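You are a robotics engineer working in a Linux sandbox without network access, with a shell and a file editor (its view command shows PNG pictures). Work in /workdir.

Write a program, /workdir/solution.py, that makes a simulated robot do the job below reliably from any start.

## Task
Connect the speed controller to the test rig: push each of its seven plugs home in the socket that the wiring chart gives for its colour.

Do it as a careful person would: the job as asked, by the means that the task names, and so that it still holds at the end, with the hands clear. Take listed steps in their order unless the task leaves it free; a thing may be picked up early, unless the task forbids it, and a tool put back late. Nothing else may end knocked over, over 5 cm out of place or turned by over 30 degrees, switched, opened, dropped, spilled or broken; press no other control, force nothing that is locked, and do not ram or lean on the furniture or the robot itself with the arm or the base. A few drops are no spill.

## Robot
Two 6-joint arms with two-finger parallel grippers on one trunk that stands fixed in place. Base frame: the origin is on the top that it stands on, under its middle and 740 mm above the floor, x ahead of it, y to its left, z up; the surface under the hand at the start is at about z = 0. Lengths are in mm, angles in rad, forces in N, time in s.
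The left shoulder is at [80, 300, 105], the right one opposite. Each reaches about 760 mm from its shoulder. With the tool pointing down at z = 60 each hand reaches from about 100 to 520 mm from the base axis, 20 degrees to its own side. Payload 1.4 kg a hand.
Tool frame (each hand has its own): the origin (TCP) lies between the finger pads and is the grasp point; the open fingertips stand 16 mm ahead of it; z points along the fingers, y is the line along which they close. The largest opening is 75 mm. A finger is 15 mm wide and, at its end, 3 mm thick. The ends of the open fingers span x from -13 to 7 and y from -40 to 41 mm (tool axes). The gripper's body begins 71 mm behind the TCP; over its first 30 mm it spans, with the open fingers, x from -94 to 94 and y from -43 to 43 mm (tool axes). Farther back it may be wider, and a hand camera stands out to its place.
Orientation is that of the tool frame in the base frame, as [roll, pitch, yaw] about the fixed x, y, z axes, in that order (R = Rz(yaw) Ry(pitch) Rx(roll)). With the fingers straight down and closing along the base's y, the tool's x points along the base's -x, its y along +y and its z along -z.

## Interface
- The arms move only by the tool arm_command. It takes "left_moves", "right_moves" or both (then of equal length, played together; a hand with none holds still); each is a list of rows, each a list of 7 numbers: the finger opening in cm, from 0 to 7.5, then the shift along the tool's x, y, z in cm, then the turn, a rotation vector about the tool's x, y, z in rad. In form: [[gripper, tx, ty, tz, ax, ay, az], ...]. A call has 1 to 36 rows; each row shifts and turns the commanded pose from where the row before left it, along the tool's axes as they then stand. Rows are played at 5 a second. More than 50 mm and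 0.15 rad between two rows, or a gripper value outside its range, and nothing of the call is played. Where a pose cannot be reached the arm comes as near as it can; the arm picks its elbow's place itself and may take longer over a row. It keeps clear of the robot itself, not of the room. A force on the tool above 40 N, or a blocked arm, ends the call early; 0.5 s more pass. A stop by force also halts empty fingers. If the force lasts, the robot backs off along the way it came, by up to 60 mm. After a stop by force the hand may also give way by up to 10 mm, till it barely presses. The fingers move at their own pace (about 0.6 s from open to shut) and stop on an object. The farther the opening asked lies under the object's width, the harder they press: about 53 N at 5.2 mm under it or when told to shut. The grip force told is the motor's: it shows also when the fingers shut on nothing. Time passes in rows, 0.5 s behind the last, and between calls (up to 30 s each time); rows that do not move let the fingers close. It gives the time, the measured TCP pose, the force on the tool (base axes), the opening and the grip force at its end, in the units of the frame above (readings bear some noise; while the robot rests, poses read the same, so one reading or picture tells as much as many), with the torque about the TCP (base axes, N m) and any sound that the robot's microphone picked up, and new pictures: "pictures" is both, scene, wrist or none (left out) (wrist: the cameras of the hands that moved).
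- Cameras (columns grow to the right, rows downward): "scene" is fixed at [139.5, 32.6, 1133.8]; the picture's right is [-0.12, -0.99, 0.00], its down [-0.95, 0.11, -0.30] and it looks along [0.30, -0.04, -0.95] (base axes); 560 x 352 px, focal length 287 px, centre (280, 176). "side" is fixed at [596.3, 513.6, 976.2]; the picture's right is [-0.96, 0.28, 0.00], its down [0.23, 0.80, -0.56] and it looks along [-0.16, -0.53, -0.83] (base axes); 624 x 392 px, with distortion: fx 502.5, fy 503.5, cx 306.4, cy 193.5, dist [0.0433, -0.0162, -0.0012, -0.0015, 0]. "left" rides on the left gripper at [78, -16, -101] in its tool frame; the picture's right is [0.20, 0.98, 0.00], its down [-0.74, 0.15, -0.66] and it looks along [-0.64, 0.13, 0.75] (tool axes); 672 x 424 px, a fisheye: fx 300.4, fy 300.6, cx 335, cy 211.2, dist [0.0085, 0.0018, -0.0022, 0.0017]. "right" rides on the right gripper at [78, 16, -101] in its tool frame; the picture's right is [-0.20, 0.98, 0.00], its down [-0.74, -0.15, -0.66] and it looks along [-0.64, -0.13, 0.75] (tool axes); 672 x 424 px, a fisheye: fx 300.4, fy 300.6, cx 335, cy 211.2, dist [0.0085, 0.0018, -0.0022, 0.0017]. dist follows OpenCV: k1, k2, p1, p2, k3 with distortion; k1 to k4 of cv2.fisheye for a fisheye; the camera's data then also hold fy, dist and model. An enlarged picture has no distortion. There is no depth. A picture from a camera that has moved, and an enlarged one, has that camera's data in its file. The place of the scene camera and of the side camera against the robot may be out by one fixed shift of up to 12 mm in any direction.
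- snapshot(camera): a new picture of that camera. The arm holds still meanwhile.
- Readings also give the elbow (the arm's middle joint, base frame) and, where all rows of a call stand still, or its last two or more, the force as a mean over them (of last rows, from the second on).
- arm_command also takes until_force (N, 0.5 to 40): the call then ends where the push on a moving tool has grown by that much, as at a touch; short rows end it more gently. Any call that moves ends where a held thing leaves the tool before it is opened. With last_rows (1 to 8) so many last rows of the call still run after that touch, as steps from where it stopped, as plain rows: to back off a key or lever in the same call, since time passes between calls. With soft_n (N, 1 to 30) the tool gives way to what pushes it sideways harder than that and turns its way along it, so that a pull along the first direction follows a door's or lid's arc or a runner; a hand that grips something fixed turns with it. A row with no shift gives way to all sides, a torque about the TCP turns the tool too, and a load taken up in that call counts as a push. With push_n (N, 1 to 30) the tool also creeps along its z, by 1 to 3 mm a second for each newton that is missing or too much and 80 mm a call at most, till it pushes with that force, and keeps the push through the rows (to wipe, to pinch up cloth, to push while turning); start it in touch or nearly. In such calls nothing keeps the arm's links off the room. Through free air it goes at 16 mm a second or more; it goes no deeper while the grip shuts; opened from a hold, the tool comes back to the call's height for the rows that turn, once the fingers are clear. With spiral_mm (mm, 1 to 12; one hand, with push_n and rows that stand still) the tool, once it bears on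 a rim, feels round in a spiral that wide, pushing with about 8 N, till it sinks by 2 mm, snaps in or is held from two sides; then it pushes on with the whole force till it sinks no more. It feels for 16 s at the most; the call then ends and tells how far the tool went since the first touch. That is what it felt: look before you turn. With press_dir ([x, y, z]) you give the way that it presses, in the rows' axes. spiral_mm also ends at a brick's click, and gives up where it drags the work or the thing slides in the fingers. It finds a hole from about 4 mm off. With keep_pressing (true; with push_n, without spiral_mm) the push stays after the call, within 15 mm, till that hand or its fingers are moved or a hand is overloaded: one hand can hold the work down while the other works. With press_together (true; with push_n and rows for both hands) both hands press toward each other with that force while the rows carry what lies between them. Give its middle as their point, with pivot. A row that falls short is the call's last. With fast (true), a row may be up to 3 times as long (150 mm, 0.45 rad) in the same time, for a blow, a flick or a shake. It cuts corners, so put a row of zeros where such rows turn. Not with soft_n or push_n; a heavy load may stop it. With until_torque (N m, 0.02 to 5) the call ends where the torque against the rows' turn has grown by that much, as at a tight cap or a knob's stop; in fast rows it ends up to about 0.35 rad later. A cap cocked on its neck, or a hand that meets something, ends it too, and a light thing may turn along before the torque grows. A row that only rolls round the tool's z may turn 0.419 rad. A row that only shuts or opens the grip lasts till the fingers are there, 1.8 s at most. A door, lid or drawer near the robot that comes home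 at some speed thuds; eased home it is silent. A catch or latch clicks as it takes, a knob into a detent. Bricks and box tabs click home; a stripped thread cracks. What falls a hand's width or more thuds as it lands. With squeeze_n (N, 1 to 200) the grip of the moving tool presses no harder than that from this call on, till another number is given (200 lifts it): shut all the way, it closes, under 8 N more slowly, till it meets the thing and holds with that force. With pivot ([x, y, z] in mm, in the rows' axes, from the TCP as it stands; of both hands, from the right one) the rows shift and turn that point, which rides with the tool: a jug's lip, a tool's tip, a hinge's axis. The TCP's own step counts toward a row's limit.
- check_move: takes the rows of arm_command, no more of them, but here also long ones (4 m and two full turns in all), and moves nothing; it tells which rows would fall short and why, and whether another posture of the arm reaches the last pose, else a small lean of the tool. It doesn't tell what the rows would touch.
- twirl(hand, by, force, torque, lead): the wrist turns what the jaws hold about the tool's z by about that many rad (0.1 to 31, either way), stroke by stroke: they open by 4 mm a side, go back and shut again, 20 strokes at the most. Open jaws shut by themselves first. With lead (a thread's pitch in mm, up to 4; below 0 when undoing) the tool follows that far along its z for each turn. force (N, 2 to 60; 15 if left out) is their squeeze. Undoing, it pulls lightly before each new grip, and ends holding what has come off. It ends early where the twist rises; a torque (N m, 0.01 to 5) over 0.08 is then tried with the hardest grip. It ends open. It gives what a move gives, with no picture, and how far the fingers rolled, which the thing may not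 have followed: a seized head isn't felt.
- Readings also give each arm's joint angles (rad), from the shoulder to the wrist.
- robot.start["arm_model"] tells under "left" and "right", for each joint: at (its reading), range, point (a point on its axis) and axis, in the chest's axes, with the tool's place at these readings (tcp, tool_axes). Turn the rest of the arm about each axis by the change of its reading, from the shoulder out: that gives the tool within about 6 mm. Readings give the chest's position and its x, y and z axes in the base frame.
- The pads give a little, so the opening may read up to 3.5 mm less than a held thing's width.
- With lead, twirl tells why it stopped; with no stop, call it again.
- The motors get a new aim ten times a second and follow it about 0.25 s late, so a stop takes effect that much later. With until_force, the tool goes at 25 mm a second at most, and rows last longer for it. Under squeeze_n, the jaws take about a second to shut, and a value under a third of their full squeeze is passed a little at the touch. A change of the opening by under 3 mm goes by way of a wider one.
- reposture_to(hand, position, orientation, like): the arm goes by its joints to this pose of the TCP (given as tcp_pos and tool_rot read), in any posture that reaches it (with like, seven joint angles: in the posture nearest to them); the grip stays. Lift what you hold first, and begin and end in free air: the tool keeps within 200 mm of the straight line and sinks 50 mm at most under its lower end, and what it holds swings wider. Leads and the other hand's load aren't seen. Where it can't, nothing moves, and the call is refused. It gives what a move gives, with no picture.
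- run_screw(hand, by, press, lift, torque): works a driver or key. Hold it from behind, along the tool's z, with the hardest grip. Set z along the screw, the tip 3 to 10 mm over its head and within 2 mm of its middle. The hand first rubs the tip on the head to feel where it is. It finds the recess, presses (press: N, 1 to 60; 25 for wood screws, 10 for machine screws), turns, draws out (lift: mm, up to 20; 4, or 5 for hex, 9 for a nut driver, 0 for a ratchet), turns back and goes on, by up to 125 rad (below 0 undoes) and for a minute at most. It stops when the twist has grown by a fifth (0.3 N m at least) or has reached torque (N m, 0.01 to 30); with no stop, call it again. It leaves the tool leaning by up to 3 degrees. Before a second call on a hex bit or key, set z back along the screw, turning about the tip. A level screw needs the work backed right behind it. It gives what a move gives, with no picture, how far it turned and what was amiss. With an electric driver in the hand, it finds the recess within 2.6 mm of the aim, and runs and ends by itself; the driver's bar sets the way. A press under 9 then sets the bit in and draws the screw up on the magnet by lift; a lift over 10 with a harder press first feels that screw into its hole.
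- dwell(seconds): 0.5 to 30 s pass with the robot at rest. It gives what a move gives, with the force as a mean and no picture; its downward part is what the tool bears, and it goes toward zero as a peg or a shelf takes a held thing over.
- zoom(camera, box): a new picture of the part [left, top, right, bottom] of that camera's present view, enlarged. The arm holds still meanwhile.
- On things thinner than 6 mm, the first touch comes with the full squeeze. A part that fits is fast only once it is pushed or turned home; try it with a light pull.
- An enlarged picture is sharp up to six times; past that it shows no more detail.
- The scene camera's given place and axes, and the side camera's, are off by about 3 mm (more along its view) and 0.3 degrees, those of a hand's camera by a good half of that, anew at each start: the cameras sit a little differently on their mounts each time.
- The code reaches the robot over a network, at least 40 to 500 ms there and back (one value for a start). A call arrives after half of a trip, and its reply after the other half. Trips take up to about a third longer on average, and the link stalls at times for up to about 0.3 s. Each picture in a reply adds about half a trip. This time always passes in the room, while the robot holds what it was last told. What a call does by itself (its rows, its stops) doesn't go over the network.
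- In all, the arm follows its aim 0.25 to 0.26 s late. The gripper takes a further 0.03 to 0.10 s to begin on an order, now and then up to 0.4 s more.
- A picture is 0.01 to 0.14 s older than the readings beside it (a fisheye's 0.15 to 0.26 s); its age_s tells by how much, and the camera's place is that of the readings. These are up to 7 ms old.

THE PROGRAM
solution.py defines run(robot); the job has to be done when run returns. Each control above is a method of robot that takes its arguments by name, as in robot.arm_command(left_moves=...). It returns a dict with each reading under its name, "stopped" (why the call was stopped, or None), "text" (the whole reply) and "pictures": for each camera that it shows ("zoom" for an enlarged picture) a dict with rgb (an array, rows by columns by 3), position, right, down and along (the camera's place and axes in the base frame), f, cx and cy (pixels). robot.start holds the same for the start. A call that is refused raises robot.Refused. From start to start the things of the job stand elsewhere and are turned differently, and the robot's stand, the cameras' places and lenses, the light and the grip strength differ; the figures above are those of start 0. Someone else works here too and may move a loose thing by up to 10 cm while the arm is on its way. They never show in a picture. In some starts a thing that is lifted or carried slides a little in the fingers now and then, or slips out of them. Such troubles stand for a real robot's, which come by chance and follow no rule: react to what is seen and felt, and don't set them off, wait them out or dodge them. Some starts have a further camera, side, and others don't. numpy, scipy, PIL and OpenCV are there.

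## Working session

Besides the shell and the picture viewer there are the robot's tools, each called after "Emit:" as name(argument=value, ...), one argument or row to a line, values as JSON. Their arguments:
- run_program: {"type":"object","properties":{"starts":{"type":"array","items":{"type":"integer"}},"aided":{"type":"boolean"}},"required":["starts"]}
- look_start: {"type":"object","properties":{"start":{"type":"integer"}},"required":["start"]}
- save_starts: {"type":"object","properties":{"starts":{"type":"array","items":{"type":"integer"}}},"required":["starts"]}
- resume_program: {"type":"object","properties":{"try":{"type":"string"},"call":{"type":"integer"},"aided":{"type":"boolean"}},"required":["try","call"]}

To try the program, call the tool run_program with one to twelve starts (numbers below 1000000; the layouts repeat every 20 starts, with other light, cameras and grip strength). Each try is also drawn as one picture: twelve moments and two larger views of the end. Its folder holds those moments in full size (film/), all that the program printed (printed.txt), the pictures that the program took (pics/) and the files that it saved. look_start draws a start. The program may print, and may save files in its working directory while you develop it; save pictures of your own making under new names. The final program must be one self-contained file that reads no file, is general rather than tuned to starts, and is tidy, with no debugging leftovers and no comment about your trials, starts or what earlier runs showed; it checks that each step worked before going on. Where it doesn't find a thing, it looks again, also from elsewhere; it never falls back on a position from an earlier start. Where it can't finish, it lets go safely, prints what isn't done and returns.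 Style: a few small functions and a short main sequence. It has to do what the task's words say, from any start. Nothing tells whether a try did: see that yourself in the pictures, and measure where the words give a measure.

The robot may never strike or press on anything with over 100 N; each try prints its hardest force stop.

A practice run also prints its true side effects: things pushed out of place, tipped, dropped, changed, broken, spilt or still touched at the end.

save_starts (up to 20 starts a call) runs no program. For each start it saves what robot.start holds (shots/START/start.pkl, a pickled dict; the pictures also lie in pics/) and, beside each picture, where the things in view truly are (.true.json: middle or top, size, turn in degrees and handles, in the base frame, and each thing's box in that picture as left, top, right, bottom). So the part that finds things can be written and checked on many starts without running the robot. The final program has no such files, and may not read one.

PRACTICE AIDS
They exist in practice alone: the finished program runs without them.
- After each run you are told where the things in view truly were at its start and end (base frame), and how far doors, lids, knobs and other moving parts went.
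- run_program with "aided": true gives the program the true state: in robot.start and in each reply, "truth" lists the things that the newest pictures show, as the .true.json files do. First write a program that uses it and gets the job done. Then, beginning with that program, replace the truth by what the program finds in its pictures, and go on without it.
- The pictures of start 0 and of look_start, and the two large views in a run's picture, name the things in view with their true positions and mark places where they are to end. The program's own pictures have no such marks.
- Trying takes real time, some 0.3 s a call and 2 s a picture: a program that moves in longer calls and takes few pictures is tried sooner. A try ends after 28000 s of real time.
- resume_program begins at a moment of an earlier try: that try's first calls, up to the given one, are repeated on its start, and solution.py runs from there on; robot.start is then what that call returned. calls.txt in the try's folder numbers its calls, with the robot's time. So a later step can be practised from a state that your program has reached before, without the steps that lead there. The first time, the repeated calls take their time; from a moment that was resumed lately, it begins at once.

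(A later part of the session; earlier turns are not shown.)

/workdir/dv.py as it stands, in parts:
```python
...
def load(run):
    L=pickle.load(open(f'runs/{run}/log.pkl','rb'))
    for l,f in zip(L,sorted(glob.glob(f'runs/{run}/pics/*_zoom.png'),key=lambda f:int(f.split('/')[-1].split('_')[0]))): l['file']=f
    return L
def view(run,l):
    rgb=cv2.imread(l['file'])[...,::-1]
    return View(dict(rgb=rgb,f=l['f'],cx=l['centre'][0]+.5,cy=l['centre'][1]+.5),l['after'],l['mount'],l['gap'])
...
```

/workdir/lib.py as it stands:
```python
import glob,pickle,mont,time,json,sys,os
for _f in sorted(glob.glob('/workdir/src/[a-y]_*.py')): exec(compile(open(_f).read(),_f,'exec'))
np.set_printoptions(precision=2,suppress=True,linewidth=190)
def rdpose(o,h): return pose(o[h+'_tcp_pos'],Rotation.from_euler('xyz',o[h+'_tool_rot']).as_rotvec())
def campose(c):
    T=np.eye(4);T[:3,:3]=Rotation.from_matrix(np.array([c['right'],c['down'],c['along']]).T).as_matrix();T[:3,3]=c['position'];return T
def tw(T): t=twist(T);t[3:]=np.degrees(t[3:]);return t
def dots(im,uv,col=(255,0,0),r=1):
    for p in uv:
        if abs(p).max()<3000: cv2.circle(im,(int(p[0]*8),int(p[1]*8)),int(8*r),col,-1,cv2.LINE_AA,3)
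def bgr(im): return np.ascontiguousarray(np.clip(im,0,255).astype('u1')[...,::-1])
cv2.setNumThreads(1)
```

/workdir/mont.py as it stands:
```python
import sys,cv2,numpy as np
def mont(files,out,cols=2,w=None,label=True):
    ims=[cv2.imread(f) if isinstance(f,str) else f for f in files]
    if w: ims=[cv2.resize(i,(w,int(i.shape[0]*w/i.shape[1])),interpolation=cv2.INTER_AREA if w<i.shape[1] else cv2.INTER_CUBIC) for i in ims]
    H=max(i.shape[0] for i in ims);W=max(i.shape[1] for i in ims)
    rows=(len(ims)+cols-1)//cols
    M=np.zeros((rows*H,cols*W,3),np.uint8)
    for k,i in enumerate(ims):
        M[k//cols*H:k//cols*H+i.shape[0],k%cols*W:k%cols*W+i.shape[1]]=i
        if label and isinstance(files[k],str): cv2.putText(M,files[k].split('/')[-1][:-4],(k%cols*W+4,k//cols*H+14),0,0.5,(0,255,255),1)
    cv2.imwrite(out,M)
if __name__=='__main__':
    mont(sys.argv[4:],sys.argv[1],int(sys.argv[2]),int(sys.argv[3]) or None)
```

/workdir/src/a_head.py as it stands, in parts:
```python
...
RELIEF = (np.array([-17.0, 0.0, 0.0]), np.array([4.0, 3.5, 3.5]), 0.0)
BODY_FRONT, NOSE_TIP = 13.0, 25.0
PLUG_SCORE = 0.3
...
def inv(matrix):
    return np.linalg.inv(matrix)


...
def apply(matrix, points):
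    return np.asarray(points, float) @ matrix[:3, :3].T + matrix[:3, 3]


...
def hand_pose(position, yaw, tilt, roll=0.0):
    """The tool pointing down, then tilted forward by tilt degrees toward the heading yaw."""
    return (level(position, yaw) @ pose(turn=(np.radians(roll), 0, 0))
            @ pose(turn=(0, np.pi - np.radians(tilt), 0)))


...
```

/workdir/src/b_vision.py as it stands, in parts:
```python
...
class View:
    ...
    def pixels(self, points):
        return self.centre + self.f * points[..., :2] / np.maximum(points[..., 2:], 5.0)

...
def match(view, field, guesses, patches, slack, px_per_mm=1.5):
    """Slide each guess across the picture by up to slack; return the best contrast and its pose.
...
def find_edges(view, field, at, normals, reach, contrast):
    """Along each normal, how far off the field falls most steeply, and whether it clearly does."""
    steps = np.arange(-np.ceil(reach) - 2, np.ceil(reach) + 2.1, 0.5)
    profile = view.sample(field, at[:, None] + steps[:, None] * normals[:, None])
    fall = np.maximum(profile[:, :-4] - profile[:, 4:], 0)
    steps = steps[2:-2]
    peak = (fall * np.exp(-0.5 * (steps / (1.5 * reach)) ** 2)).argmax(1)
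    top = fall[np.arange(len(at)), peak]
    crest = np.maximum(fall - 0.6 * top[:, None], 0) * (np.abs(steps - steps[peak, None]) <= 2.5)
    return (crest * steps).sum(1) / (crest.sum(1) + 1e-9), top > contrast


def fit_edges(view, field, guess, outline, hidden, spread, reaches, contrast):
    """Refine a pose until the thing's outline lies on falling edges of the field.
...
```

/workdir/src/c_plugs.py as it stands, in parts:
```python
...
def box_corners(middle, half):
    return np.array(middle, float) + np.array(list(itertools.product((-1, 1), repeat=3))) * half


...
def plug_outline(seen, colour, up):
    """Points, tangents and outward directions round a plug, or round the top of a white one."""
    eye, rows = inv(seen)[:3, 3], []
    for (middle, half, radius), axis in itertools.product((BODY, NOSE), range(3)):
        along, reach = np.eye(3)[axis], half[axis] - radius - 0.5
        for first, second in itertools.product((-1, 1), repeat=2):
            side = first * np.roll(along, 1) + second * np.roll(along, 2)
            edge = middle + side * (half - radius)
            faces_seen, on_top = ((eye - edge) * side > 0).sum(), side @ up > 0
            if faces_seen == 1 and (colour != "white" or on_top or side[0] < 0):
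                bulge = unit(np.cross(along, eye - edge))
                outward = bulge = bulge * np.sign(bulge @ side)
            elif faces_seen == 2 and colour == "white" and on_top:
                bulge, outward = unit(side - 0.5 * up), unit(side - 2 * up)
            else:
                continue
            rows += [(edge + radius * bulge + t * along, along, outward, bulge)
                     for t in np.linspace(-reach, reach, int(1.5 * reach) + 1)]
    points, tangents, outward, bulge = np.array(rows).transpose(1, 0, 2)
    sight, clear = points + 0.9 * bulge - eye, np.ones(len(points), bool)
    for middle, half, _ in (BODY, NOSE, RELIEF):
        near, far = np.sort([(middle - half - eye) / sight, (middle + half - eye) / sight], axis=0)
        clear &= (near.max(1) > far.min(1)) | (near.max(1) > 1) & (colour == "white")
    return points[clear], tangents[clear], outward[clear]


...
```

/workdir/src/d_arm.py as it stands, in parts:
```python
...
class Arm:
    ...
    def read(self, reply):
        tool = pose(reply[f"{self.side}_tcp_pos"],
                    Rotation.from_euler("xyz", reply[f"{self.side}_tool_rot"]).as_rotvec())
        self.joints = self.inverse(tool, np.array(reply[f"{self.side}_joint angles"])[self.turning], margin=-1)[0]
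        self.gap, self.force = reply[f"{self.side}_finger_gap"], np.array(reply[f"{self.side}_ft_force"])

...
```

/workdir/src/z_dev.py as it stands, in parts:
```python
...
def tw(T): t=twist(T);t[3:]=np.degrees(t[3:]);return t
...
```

```bash
cd /workdir && cat > t_lay.py <<'E'
from lib import *
def layout(s):
    T={}
    for c in ('scene','side','left','right'):
        f=f'shots/{s}/pics/000_{c}.true.json'
        if os.path.exists(f):
            d=json.load(open(f))
            for t in d['things']: T[t['name']]=t
    return T
if __name__=='__main__':
  for s in range(20):
    T=layout(s);g=T['green loom lead']['corners'];r=[p for p in g if p[2]>12];
    b=[p for p in T['blue loom lead']['corners'] if p[2]>12]
    y0=r[0][1]+56 if r else np.nan;fx=r[0][0]+206 if r else np.nan
    print(s,'face~%.0f y0 %.0f'%(fx,y0),' '.join('%s(%.0f,%.0f)'%(c[0],T[c+' loom plug']['centre'][0]-fx,T[c+' loom plug']['centre'][1]-y0) for c in ('white','red','blue','green','purple','yellow','orange') if c+' loom plug' in T),'tray',T.get('scrap tray',{}).get('centre'))
E
python t_lay.py
```

```text
0 face~490 y0 20 w(-73,247) r(-112,97) b(-148,43) g(-152,-66) p(-55,-89) y(-117,-232) o(-102,-274) tray [335.0, 480.0, 13.0]
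1 face~490 y0 20 w(-75,301) r(-78,83) b(-133,69) g(-135,-43) p(-42,-122) y(-111,-223) o(-125,-292) tray [335.0, 480.0, 13.0]
2 face~490 y0 70 w(-67,241) r(-81,114) b(-135,70) g(-119,-29) p(-49,-146) y(-61,-250) o(-64,-295) tray [335.0, 530.0, 13.0]
3 face~490 y0 20 w(-69,302) r(-85,95) b(-144,28) g(-121,-34) p(-88,-111) y(-83,-238) o(-86,-319) tray [335.0, 480.0, 13.0]
4 face~490 y0 20 w(-71,260) r(-57,94) b(-126,86) g(-118,-16) p(-91,-139) y(-70,-235) o(-103,-277) tray [335.0, 480.0, 13.0]
5 face~390 y0 20 w(-58,306) r(-97,131) b(-143,65) g(-133,-9) p(-93,-143) y(-65,-247) o(-94,-285) tray [235.0, 480.0, 13.0]
6 face~490 y0 -30 w(-92,293) r(-37,105) b(-139,53) g(-144,-17) p(-47,-82) y(-80,-231) o(-99,-285) tray [335.0, 430.0, 13.0]
7 face~490 y0 70 w(-63,258) r(-99,112) b(-161,49) g(-128,-12) p(-37,-112) y(-46,-220) o(-121,-269) tray [335.0, 530.0, 13.0]
8 face~490 y0 70 w(-74,268) r(-100,149) b(-123,46) g(-149,-47) p(-74,-71) y(-48,-210) o(-100,-296) tray [335.0, 530.0, 13.0]
9 face~440 y0 20 w(-73,299) r(-34,115) b(-162,67) g(-111,-31) p(-78,-114) y(-59,-199) o(-119,-308) tray [285.0, 480.0, 13.0]
10 face~490 y0 20 w(-100,301) r(-99,137) b(-121,56) g(-131,-11) p(-57,-125) y(-85,-234) o(-91,-294) tray [335.0, 480.0, 13.0]
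11 face~490 y0 20 w(-44,247) r(-40,96) b(-145,25) g(-120,-45) p(-111,-133) y(-116,-243) o(-53,-317) tray [335.0, 480.0, 13.0]
12 face~490 y0 20 w(-74,234) r(-110,117) b(-163,28) g(-155,-65) p(-99,-117) y(-55,-222) o(-130,-283) tray [335.0, 480.0, 13.0]
13 face~490 y0 20 w(-85,259) r(-100,132) b(-102,51) g(-105,-22) p(-94,-125) y(-66,-243) o(-107,-299) tray [335.0, 480.0, 13.0]
14 face~490 y0 20 w(-97,304) r(-79,126) b(-113,32) g(-114,-60) p(-70,-117) y(-115,-248) o(-71,-294) tray [335.0, 480.0, 13.0]
15 face~490 y0 20 w(-71,253) r(-108,143) b(-116,55) g(-151,-35) p(-50,-112) y(-74,-246) o(-101,-285) tray [335.0, 480.0, 13.0]
16 face~490 y0 20 w(-88,299) r(-91,129) b(-134,31) g(-137,-47) p(-60,-143) y(-105,-238) o(-111,-291) tray [335.0, 480.0, 13.0]
17 face~490 y0 20 w(-43,285) r(-36,128) b(-106,59) g(-158,-39) p(-46,-97) y(-67,-219) o(-103,-304) tray [335.0, 480.0, 13.0]
18 face~490 y0 20 w(-90,309) r(-35,114) b(-107,28) g(-116,-46) p(-57,-114) y(-43,-212) o(-105,-294) tray [335.0, 480.0, 13.0]
19 face~490 y0 -30 w(-106,286) r(-77,132) b(-117,83) g(-130,-28) p(-37,-74) y(-56,-252) o(-104,-326) tray [335.0, 430.0, 13.0]
```

```bash
cd /workdir && python dv.py 010_start2 4 400 1-30 && python -c "
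from dv import *
for l in load('010_start2'): print(l['n'],l['side'],l['fn'][-1],cv2.imread(l['file']).shape,round(l['f']),end=' | ')
"
```

```text
4 left find_fingertips (672, 672, 3) 820 | 6 left survey (672, 672, 3) 297 | 8 left survey (672, 672, 3) 365 | 10 left job (672, 672, 3) 648 | 14 left in_hand (672, 672, 3) 1364 | 16 left in_hand (672, 672, 3) 1385 | 17 left job (672, 672, 3) 468 | 22 left in_hand (672, 672, 3) 1448 | 23 left job (672, 672, 3) 397 | 28 left in_hand (672, 672, 3) 1441 | 29 left job (672, 672, 3) 401 | 46 left in_hand (672, 672, 3) 1452 | 53 left job (672, 672, 3) 1221 | 56 left job (672, 672, 3) 568 | 59 left in_hand (672, 672, 3) 1364 | 61 left in_hand (672, 672, 3) 1360 | 62 left job (672, 672, 3) 467 | 67 left in_hand (672, 672, 3) 1360 | 68 left job (672, 672, 3) 394 | 73 left in_hand (672, 672, 3) 1349 | 74 left job (672, 672, 3) 385 | 91 left in_hand (672, 672, 3) 1360 | 98 left job (672, 672, 3) 1161 | 101 left job (672, 672, 3) 409 | 104 left in_hand (672, 672, 3) 1364 | 106 left in_hand (672, 672, 3) 1365 | 107 left job (672, 672, 3) 473 | 112 left in_hand (672, 672, 3) 1354 | 113 left job (672, 672, 3) 390 | 118 left in_hand (672, 672, 3) 1354 | 119 left job (672, 672, 3) 386 | 136 left in_hand (672, 672, 3) 1354 | 143 left job (672, 672, 3) 1199 | 147 right find_fingertips (672, 672, 3) 814 | 149 right survey (672, 672, 3) 319 | 151 right survey (672, 672, 3) 363 | 153 right job (672, 672, 3) 661 | 160 right in_hand (672, 672, 3) 1375 | 162 right in_hand (672, 672, 3) 1400 | 163 right job (672, 672, 3) 468 | 168 right in_hand (672, 672, 3) 1399 | 169 right job (672, 672, 3) 400 | 174 right in_hand (672, 672, 3) 1410 | 175 right job (672, 672, 3) 399 | 192 right in_hand (672, 672, 3) 1410 | 199 right job (672, 672, 3) 1203 | 202 right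 job (672, 672, 3) 618 | 209 right in_hand (672, 672, 3) 1375 | 211 right in_hand (672, 672, 3) 1430 | 212 right job (672, 672, 3) 455 | 217 right in_hand (672, 672, 3) 1418 | 218 right job (672, 672, 3) 400 | 223 right in_hand (672, 672, 3) 1339 | 224 right job (672, 672, 3) 343 | 241 right in_hand (672, 672, 3) 1274 | 248 right job (672, 672, 3) 1162 | 251 right job (672, 672, 3) 439 | 258 right in_hand (672, 672, 3) 1375 | 260 right in_hand (672, 672, 3) 1360 | 261 right job (672, 672, 3) 468 | 266 right in_hand (672, 672, 3) 1349 | 267 right job (672, 672, 3) 392 | 272 right in_hand (672, 672, 3) 1339 | 273 right job (672, 672, 3) 381 | 290 right in_hand (672, 672, 3) 1339 | 297 right job (672, 672, 3) 1227 | 
```

View /workdir/v/a.png

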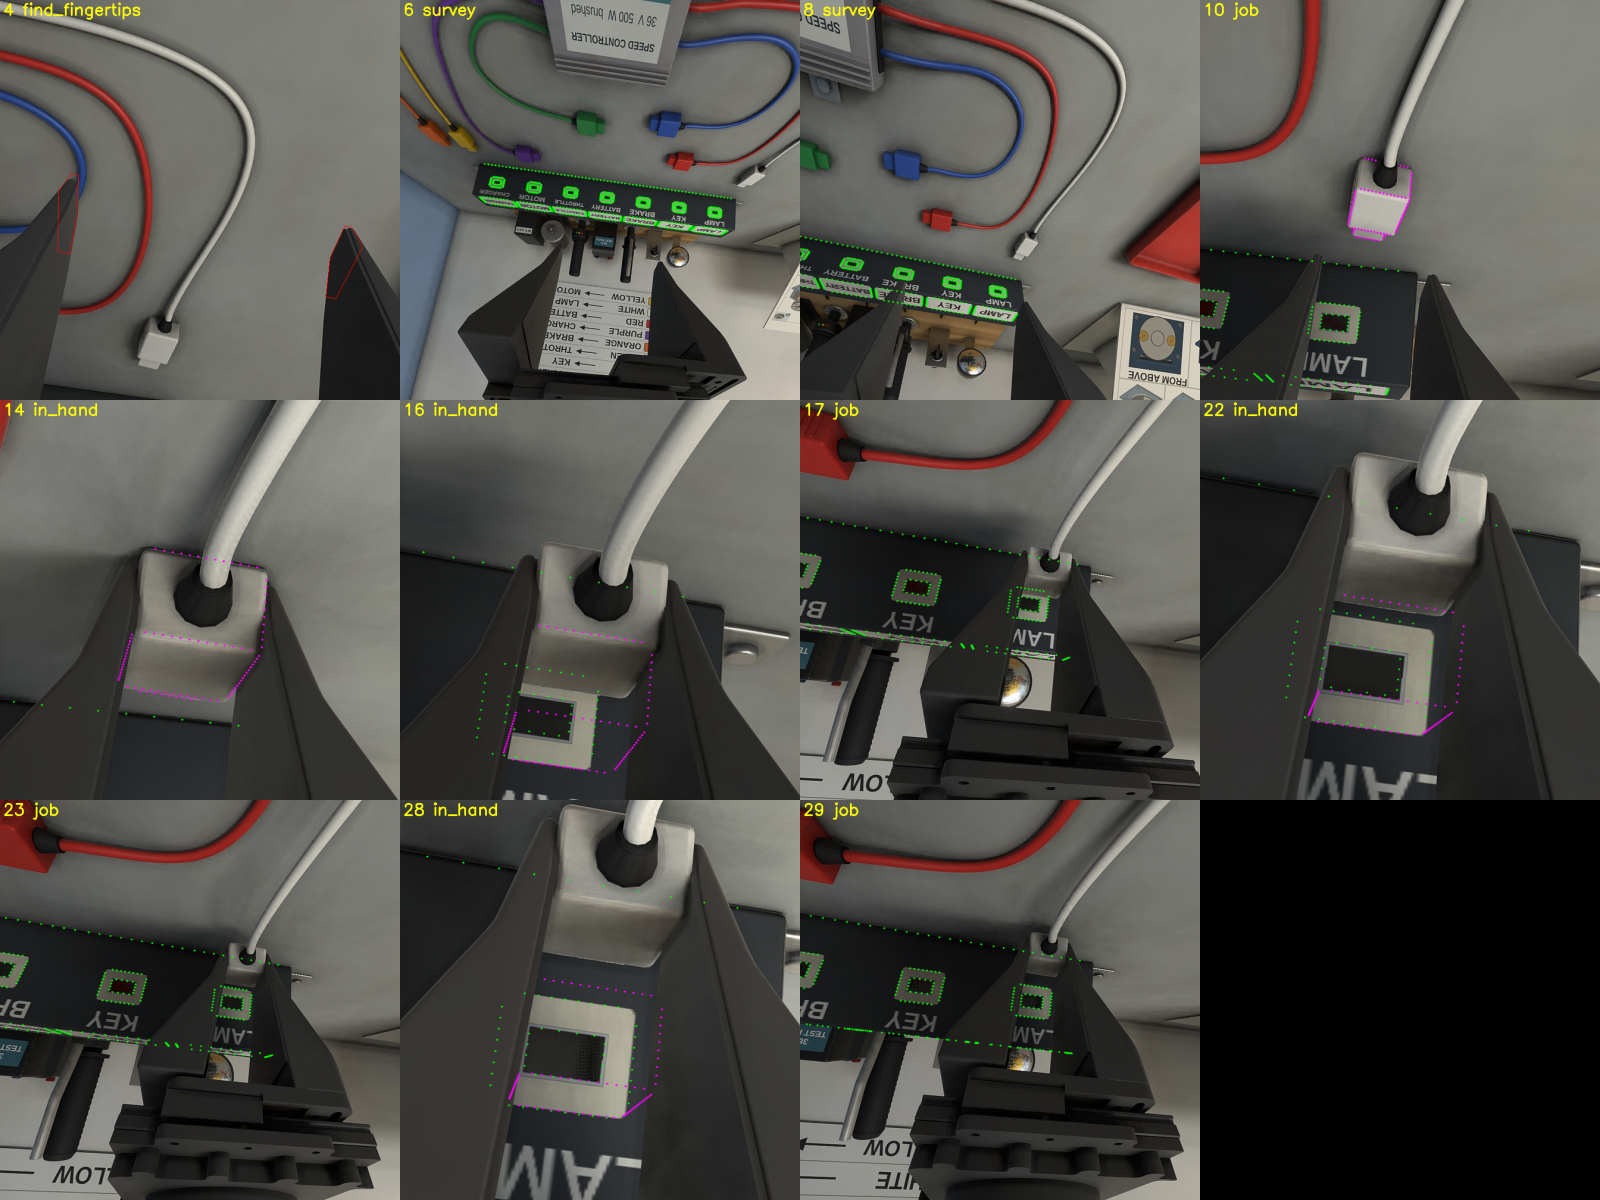

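```bash
cd /workdir && python mont.py v/b.png 5 320 $(for i in $(seq 0 19); do echo shots/$i/pics/000_scene.png; done); python -c "
from dv import *
for l in load('006_start2'): print(l['n'],l['side'],l['fn'][-1],round(l['f']),end=' | ')
"; python dv.py 006_start2 5 320 1-22
```

```text
Traceback (most recent call last):
  File "<string>", line 3, in <module>
    for l in load('006_start2'): print(l['n'],l['side'],l['fn'][-1],round(l['f']),end=' | ')
             ~~~~^^^^^^^^^^^^^^
  File "/workdir/dv.py", line 4, in load
    for l,f in zip(L,sorted(glob.glob(f'runs/{run}/pics/*_zoom.png'),key=lambda f:int(f.split('/')[-1].split('_')[0]))): l['file']=f
                                                                                                                         ~^^^^^^^^
TypeError: list indices must be integers or slices, not str
Traceback (most recent call last):
  File "/workdir/dv.py", line 19, in <module>
    run=sys.argv[1];L=load(run);a=sys.argv[4:]
                      ~~~~^^^^^
  File "/workdir/dv.py", line 4, in load
    for l,f in zip(L,sorted(glob.glob(f'runs/{run}/pics/*_zoom.png'),key=lambda f:int(f.split('/')[-1].split('_')[0]))): l['file']=f
                                                                                                                         ~^^^^^^^^
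TypeError: list indices must be integers or slices, not str
```

View /workdir/v/b.png

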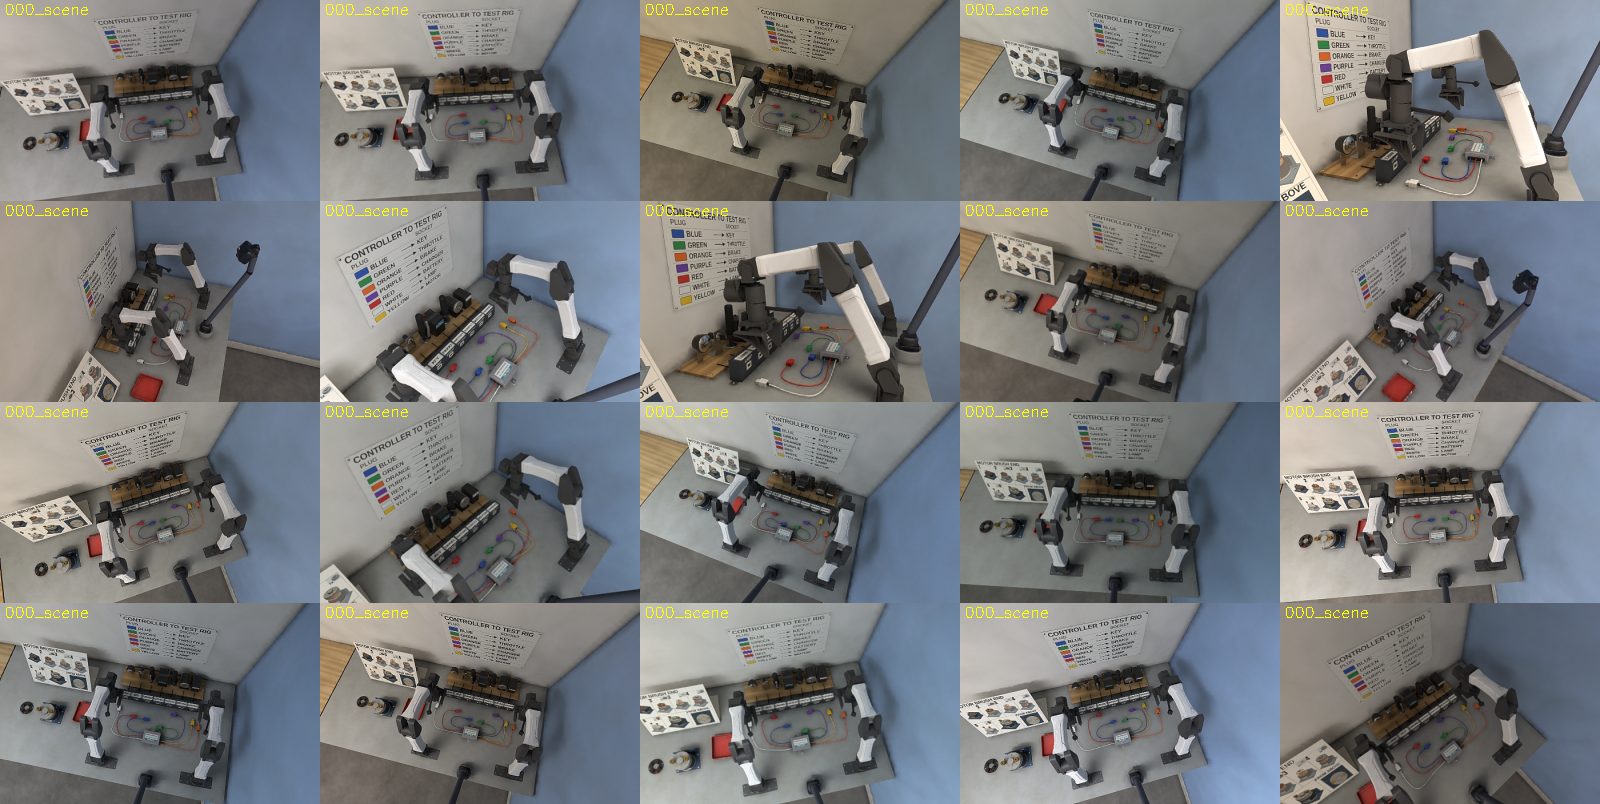

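```bash
cd /workdir && python -c "
from dv import *
ims=[]
for run,ns in (('010_start0',None),('010_start2',None)):
    L=[l for l in load(run) if l['fn'][-1]=='in_hand']
    for i,l in enumerate(L):
        if i%5 in ((0,3) if run[-1]=='0' else (1,4)) : 
            im=cv2.imread(l['file']);cv2.putText(im,'%s %d'%(run[-1],l['n']),(5,35),0,1.2,(0,255,255),2);ims.append(im[60:,40:-40])
mont.mont(ims,'v/a.png',6,266)
"
```

```text
(no output)
```

View /workdir/v/a.png

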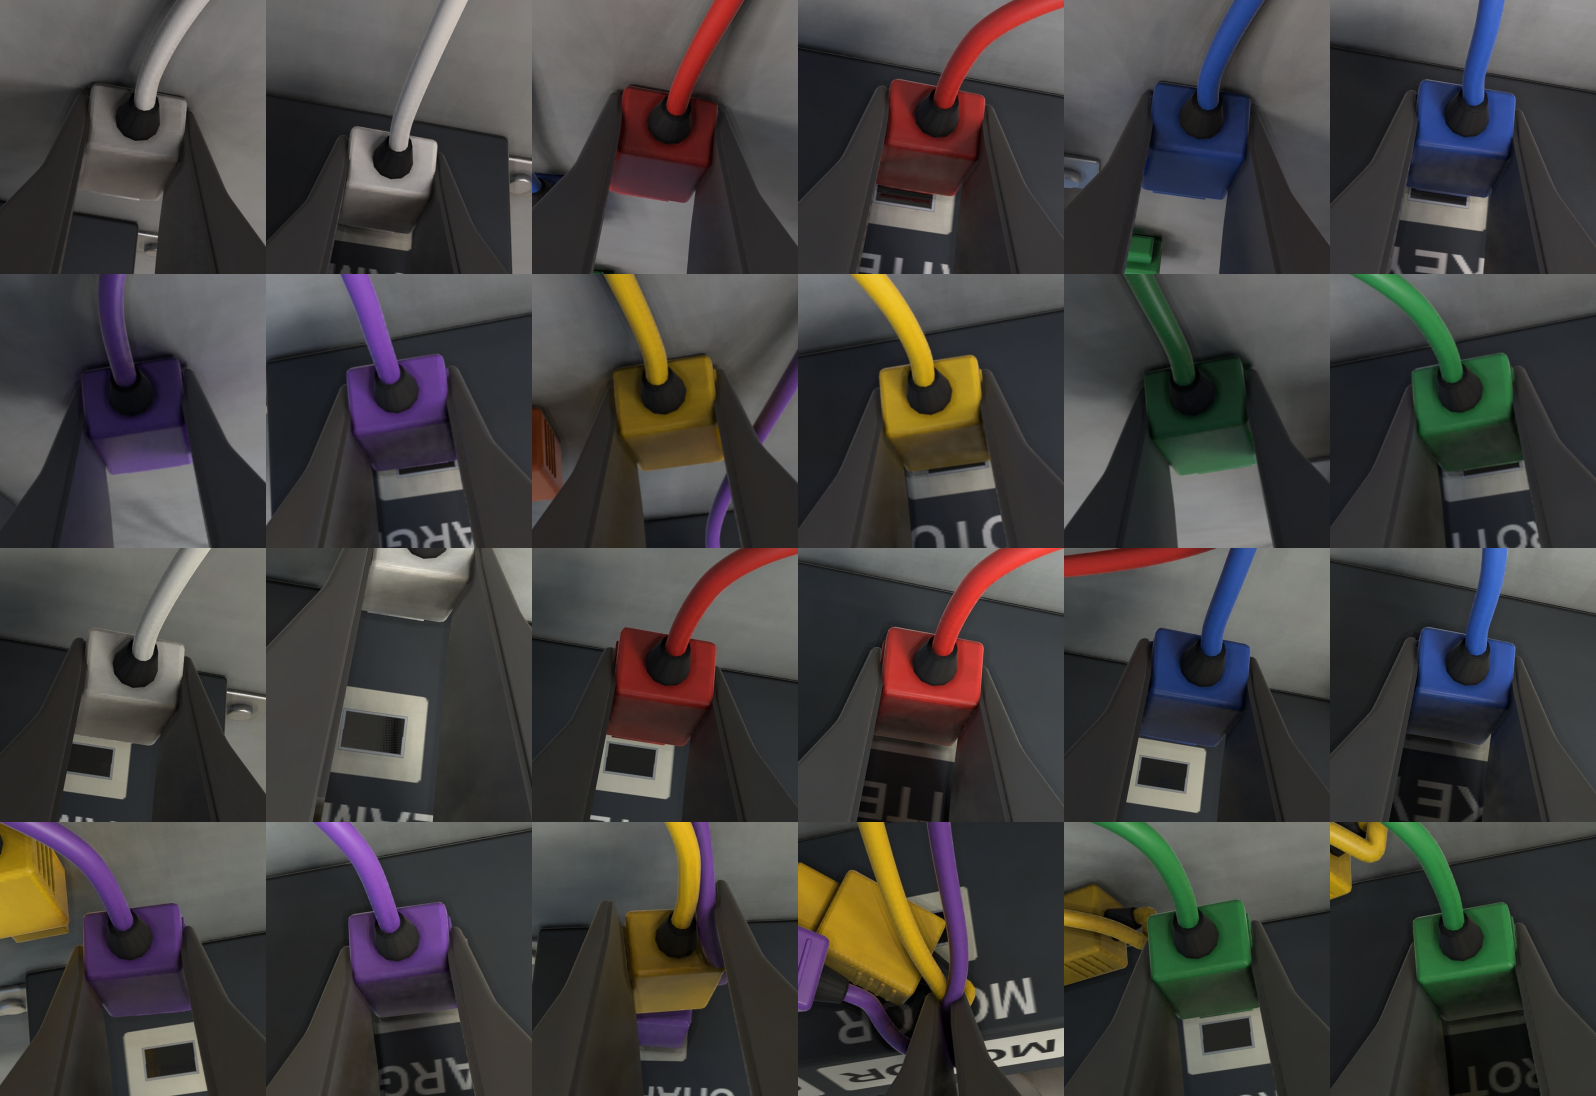

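```bash
cd /workdir && python - <<'E'
import re
s=open('src/b_vision.py').read()
s=s.replace('''    """Along each normal, how far off the field falls most steeply, and whether it clearly does."""
''','''    """Along each normal, how far off the field falls most steeply, and whether it clearly does.

    In a field of colours, any change counts as a fall.
    """
''')
s=s.replace('''    fall = np.maximum(profile[:, :-4] - profile[:, 4:], 0)
''','''    fall = profile[:, :-4] - profile[:, 4:]
    fall = np.linalg.norm(fall, axis=2) if fall.ndim == 3 else np.maximum(fall, 0)
''')
open('src/b_vision.py','w').write(s)
s=open('src/c_plugs.py').read()
s+='''

def held_outline(seen):
    """The edges of a held plug that stand free of the fingers, and the rim of its black sleeve."""
    points, tangents, outward = plug_outline(seen, None, None)
    free = (np.abs(tangents[:, 1]) > 0.5) | (points[:, 0] < 0) & (tangents[:, 2] > 0.5) & (points[:, 2] < 1)
    rim = np.array([(0, np.sin(a), np.cos(a)) for a in np.linspace(-1.3, 1.3, 14)])
    return (np.vstack([points[free], SLEEVE_RADIUS * rim - (BODY_FRONT, 0, 0)]),
            np.vstack([tangents[free], np.cross(rim, (1, 0, 0))]), np.vstack([outward[free], rim]))


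def plug_in_hand(view, mount, guess):
    """A held plug's pose in the tool frame, near a guess, or None."""
    circle = np.array([(0, np.sin(a), np.cos(a)) for a in np.arange(8) * np.pi / 4])
    patches = [(box_corners((-BODY_FRONT, 0, 0), (0, 9.5, 7)), 1.0),
               ((SLEEVE_RADIUS - 0.3) * circle - (BODY_FRONT, 0, 0), -1.0),
               (box_corners((-27, 0, -1), (6, 4, 3.5)), 0.0)]
    light = np.log(view.rgb + 25)
    contrast, seen = match(view, light.max(axis=2), [inv(mount) @ guess], lambda _: patches, 8, 4)
    rough = mount @ seen
    rough[1, 3] = 0
    found, share, _ = fit_edges(view, cv2.GaussianBlur(light, (0, 0), 1.5), inv(mount) @ rough, held_outline,
                                0 * view.hand, (2, 0.7, 2, 0.01, 0.1, 0.01), (2.5, 2, 1.5, 1, 0.7, 0.5, 0.5), 0.03)
    view.score = (round(contrast, 2), round(share, 2))
    return mount @ found if contrast > 0.2 and share > 0.55 else None
'''
s=s.replace("faces_seen, on_top = ((eye - edge) * side > 0).sum(), side @ up > 0","faces_seen, on_top = ((eye - edge) * side > 0).sum(), colour == \"white\" and side @ up > 0")
s=s.replace('''elif faces_seen == 2 and colour == "white" and on_top:''','''elif faces_seen == 2 and on_top:''')
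open('src/c_plugs.py','w').write(s)
s=open('src/a_head.py').read()
s=s.replace("BODY_FRONT, NOSE_TIP = 13.0, 25.0","BODY_FRONT, NOSE_TIP, SLEEVE_RADIUS = 13.0, 25.0, 4.5")
open('src/a_head.py','w').write(s)
E
cat > t_hand.py <<'E'
from dv import *
GRIP = hand_pose((-11,0,11.5),0,30)
ims=[]
for run in ('010_start0','010_start2'):
    for i,l in enumerate([l for l in load(run) if l['fn'][-1]=='in_hand']):
        v=view(run,l);g=plug_in_hand(v,l['mount'],inv(GRIP));old=tw(GRIP@l['mount']@l['notes']['plug'])
        print(run[-1],l['n'],l['notes']['colour'],v.score,None if g is None else (tw(GRIP@g)[[0,1,2,4]],apply(GRIP@g,(25,0,0))[1:]),'old',old[[0,1,2,4]],apply(GRIP@l['mount']@l['notes']['plug'],(25,0,0))[1:])
        if i%5 in ((0,3) if run[-1]=='0' else (1,4)):
            im=cv2.imread(l['file'])
            if g is not None: s=inv(l['mount'])@g;dots(im,v.pixels(apply(s,held_outline(s)[0])),(0,255,255) if l['notes']['colour']!='yellow' else (255,0,0),2)
            ims.append(im[150:560,130:540])
mont.mont(ims,'v/a.png',6,266)
E
python t_hand.py | sed 's/array//g; s/np.float64//g'
```

```text
0 14 white (0.91, (0.57)) (([-0.35,  0.25,  0.83,  1.18]), ([0.24, 0.32])) old [-0.5   0.22  1.38 -1.92] [0.21 2.22]
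0 16 white (1.13, (0.85)) (([-0.62,  0.22,  2.09, -3.3 ]), ([0.22, 3.53])) old [-5.46  0.39 -8.61 -5.25] [ 0.37 -6.33]
0 22 white (1.2, (0.84)) (([-1.06,  0.08,  1.52, -0.55]), ([0.06, 1.77])) old [-6.44  0.06 -7.94 -7.14] [ 0.06 -4.83]
0 28 white (1.21, (0.73)) (([-0.36,  0.22,  0.94,  0.57]), ([0.19, 0.69])) old [-7.13  0.02 -7.59 -7.01] [ 0.04 -4.54]
0 46 white (1.23, (0.74)) (([-0.42,  0.24,  1.9 , -3.08]), ([0.24, 3.24])) old [-7.72 -0.02 -7.32 -6.82] [ 0.   -4.35]
0 59 red (0.73, (0.57)) (([0.34, 0.27, 1.39, 0.95]), ([0.24, 0.97])) old [ 0.31 -0.03  1.5   1.11] [0.   1.02]
0 61 red (0.88, (0.72)) (([0.93, 0.37, 1.1 , 1.06]), ([0.32, 0.64])) old [ 0.08 -0.07  1.54  1.28] [-0.06  0.98]
0 67 red (0.93, (0.71)) (([ 0.18,  0.31,  1.69, -0.38]), ([0.27, 1.86])) old [ 0.05 -0.05  1.6   0.82] [-0.01  1.24]
0 73 red (0.93, (0.72)) (([0.19, 0.25, 1.41, 0.82]), ([0.18, 1.05])) old [ 0.46 -0.02  1.39  0.67] [0.05 1.1 ]
0 91 red (0.95, (0.67)) (([0.2 , 0.23, 1.29, 1.28]), ([0.16, 0.73])) old [0.51 0.24 0.35 7.22] [ 0.39 -2.79]
0 108 blue (0.72, (0.71)) (([-0.53,  0.2 ,  0.88,  0.19]), ([0.21, 0.8 ])) old [0.03 0.13 0.74 0.41] [0.16 0.56]
0 110 blue (0.89, (0.78)) (([-0.82,  0.2 ,  0.97,  0.27]), ([0.23, 0.85])) old [-0.68  0.27  1.01  0.75] [0.31 0.68]
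0 116 blue (0.91, (0.91)) (([-1.14,  0.14,  1.1 ,  0.28]), ([0.15, 0.98])) old [-1.14  0.23  1.24  0.42] [0.35 1.06]
0 122 blue (0.94, (0.77)) (([-0.9 ,  0.19,  1.89, -3.31]), ([0.21, 3.33])) old [-0.87  0.27  1.02  0.33] [0.43 0.88]
0 140 blue (0.96, (0.87)) (([-0.97,  0.22,  0.88,  0.83]), ([0.23, 0.52])) old [-1.5   0.21  1.35  1.05] [0.38 0.89]
0 161 purple (0.7, (0.67)) (([-1.28, -0.12,  1.32,  0.87]), ([-0.14,  0.94])) old [-1.06 -0.02  1.39  1.01] [-0.15  0.95]
0 163 purple (0.77, (0.78)) (([-0.93, -0.08,  1.39,  0.04]), ([-0.1 ,  1.37])) old [-1.22  0.08  1.43  1.34] [-0.02  0.84]
0 169 purple (0.82, (0.72)) (([-0.46, -0.31,  2.11, -3.67]), ([-0.33,  3.71])) old [-1.16  0.    1.4   0.66] [-0.07  1.11]
0 175 purple (0.84, (0.62)) (([-1.02, -0.24,  1.81, -1.58]), ([-0.25,  2.49])) old [-1.18 -0.03  1.38  0.67] [-0.08  1.08]
0 193 purple (0.84, (0.7)) (([-1.59, -0.12,  1.45,  0.84]), ([-0.14,  1.08])) old [-0.92 -0.06  0.76  3.81] [-0.06 -0.9 ]
0 206 yellow (0.9, (0.78)) (([-1.16, -0.1 ,  0.59,  1.79]), ([-0.12, -0.19])) old [-1.74  0.08  0.88  1.98] [0.   0.01]
0 208 yellow (1.06, (0.87)) (([-0.45, -0.1 ,  0.41,  1.55]), ([-0.14, -0.26])) old [-2.33  0.07  1.26  2.4 ] [-0.03  0.21]
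0 214 yellow (1.08, (0.6)) (([-0.44, -0.19,  1.89, -4.41]), ([-0.2 ,  3.82])) old [-2.61  0.09  1.38  1.9 ] [-0.06  0.55]
0 220 yellow (1.1, (0.61)) (([-1.4 , -0.09,  1.12,  0.16]), ([-0.1 ,  1.05])) old [-2.86  0.09  1.5   1.94] [-0.09  0.66]
0 238 yellow (1.11, (0.85)) (([-1.55, -0.1 ,  0.87,  1.5 ]), ([-0.11,  0.21])) old [-2.72  0.12  1.33  2.39] [-0.01  0.29]
0 255 green (0.52, (0.63)) (([-0.7 , -0.55,  1.19,  0.07]), ([-0.53,  1.16])) old [-1.01 -0.15  1.41  0.56] [-0.05  1.17]
0 257 green (0.68, (0.7)) (([-0.6 , -0.62,  2.11, -4.19]), ([-0.58,  3.93])) old [-0.91 -0.15  1.27 -0.02] [-0.    1.28]
0 263 green (0.73, (0.7)) (([-0.8 , -0.54,  1.14, -0.05]), ([-0.49,  1.16])) old [-0.56 -0.2   1.08 -0.2 ] [0.05 1.17]
0 269 green (0.75, (0.7)) (([-0.73, -0.55,  1.67, -2.22]), ([-0.52,  2.64])) old [-0.91 -0.13  1.11  1.03] [0.15 0.66]
0 287 green (0.77, (0.67)) (([-1.73, -0.27,  1.46,  0.26]), ([-0.24,  1.35])) old [-0.64 -0.14  0.6   3.53] [ 0.17 -0.94]
2 14 white (0.99, (0.7)) (([-0.18,  0.  ,  2.96, -5.07]), ([-0.  ,  5.17])) old [1.26 0.26 0.56 0.63] [0.27 0.29]
2 16 white (1.06, (0.78)) (([ 0.15,  0.04,  2.18, -2.56]), ([0.05, 3.3 ])) old [ 6.96  0.02 13.22 -2.38] [ 0.05 14.26]
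2 22 white (1.11, (0.75)) (([-0.16,  0.04,  2.39, -2.79]), ([0.05, 3.6 ])) old [ 8.8   0.07 21.08  2.14] [ 0.09 20.14]
2 28 white (0.99, (0.69)) (([-0.37, -0.05,  1.58,  0.69]), ([-0.08,  1.28])) old [11.72 -0.27 25.96 -0.29] [-0.26 26.08]
2 46 white (1.0, (0.84)) (([ 0.47,  0.04,  1.29, -0.21]), ([0.02, 1.38])) old [10.87 -0.1  23.16  1.22] [-0.1  22.63]
2 59 red (0.88, (0.73)) (([-0.91,  0.19, -0.38,  0.71]), ([ 0.2 , -0.68])) old [-1.79 -0.01  0.08  1.08] [ 0.07 -0.39]
2 61 red (1.0, (0.68)) (([-0.86,  0.26,  0.1 , -2.3 ]), ([0.25, 1.11])) old [-1.51  0.21 -0.29  0.59] [ 0.28 -0.55]
2 67 red (1.05, (0.7)) (([-1.19,  0.28,  0.31, -2.48]), ([0.29, 1.39])) old [-1.87  0.15 -0.08  0.37] [ 0.16 -0.24]
2 73 red (1.05, (0.89)) (([-1.98,  0.09, -0.09,  0.47]), ([ 0.07, -0.3 ])) old [-1.24  0.18 -0.4  -0.01] [ 0.16 -0.4 ]
2 91 red (1.1, (0.82)) (([-1.68,  0.11, -0.38,  1.04]), ([ 0.09, -0.84])) old [-1.74  0.08 -0.69  4.07] [ 0.03 -2.47]
2 104 blue (0.65, (0.62)) (([-0.02,  0.28,  1.46, -0.24]), ([0.24, 1.57])) old [-0.05 -0.07  1.52  0.03] [-0.17  1.5 ]
2 106 blue (0.85, (0.84)) (([-0.1 ,  0.28,  1.65, -0.88]), ([0.2 , 2.03])) old [-0.64 -0.07  1.85 -0.02] [-0.22  1.86]
2 112 blue (0.87, (0.68)) (([ 0.11,  0.34,  2.43, -4.33]), ([0.31, 4.32])) old [-0.53 -0.01  1.74  0.06] [-0.21  1.71]
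2 118 blue (0.89, (0.76)) (([-0.26,  0.2 ,  1.66, -0.83]), ([0.17, 2.02])) old [-0.5  -0.03  1.73 -0.04] [-0.27  1.74]
2 136 blue (0.91, (0.67)) (([-0.29,  0.12,  1.37,  0.36]), ([0.08, 1.22])) old [-0.56  0.03  1.78 -0.16] [-0.18  1.85]
2 160 purple (0.63, (0.53)) None old [ 0.53  0.33 -2.53  2.3 ] [ 0.37 -3.54]
2 162 purple (0.7, (0.72)) (([-0.69,  0.16, -0.96, -3.61]), ([0.17, 0.62])) old [ 0.93  0.24 -3.26  1.6 ] [ 0.21 -3.95]
2 168 purple (0.77, (0.82)) (([-0.48,  0.13, -1.88, -0.51]), ([ 0.12, -1.66])) old [ 0.47  0.31 -2.89  2.7 ] [ 0.21 -4.07]
2 174 purple (0.75, (0.72)) (([-0.67,  0.18, -1.52, -1.63]), ([ 0.18, -0.81])) old [ 0.24  0.21 -2.88  2.94] [-0.   -4.16]
2 192 purple (0.78, (0.7)) (([-0.38,  0.06, -1.29, -2.88]), ([ 0.05, -0.04])) old [ 0.49  0.05 -3.23  3.18] [-0.19 -4.62]
2 209 yellow (0.73, (0.43)) None old [ 1.75 -0.2   7.05  1.41] [-0.22  6.44]
2 211 yellow (0.78, (0.35)) None old [ 0.06 -0.49  7.78  2.44] [-0.51  6.71]
2 217 yellow (0.21, (0.15)) None old [-4.71  0.05 -2.44  2.56] [ 0.03 -3.56]
2 223 yellow (0.5, (0.2)) None old [ -9.36  -0.   -11.14   2.6 ] [ -0.02 -12.28]
2 241 yellow (0.42, (0.26)) None old [-13.47   0.01 -18.18   4.23] [ -0.01 -20.02]
2 258 green (0.52, (0.58)) (([-1.29, -0.56, -0.43,  0.08]), ([-0.54, -0.47])) old [-2.24 -0.38 -0.05  0.39] [-0.39 -0.21]
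2 260 green (0.74, (0.55)) None old [-3.18 -0.29  0.27  0.65] [-0.23 -0.02]
2 266 green (0.76, (0.6)) (([-2.1 , -0.67, -0.15,  0.34]), ([-0.66, -0.3 ])) old [-3.65 -0.14  0.57  0.43] [-0.03  0.38]
2 272 green (0.77, (0.68)) (([-1.86, -0.65,  0.13, -1.15]), ([-0.63,  0.63])) old [-3.69 -0.13  0.55  0.49] [0.02 0.34]
2 290 green (0.79, (0.58)) (([-2.29, -0.62, -0.22,  0.82]), ([-0.61, -0.58])) old [-3.81 -0.04  0.38  2.41] [ 0.15 -0.67]
```

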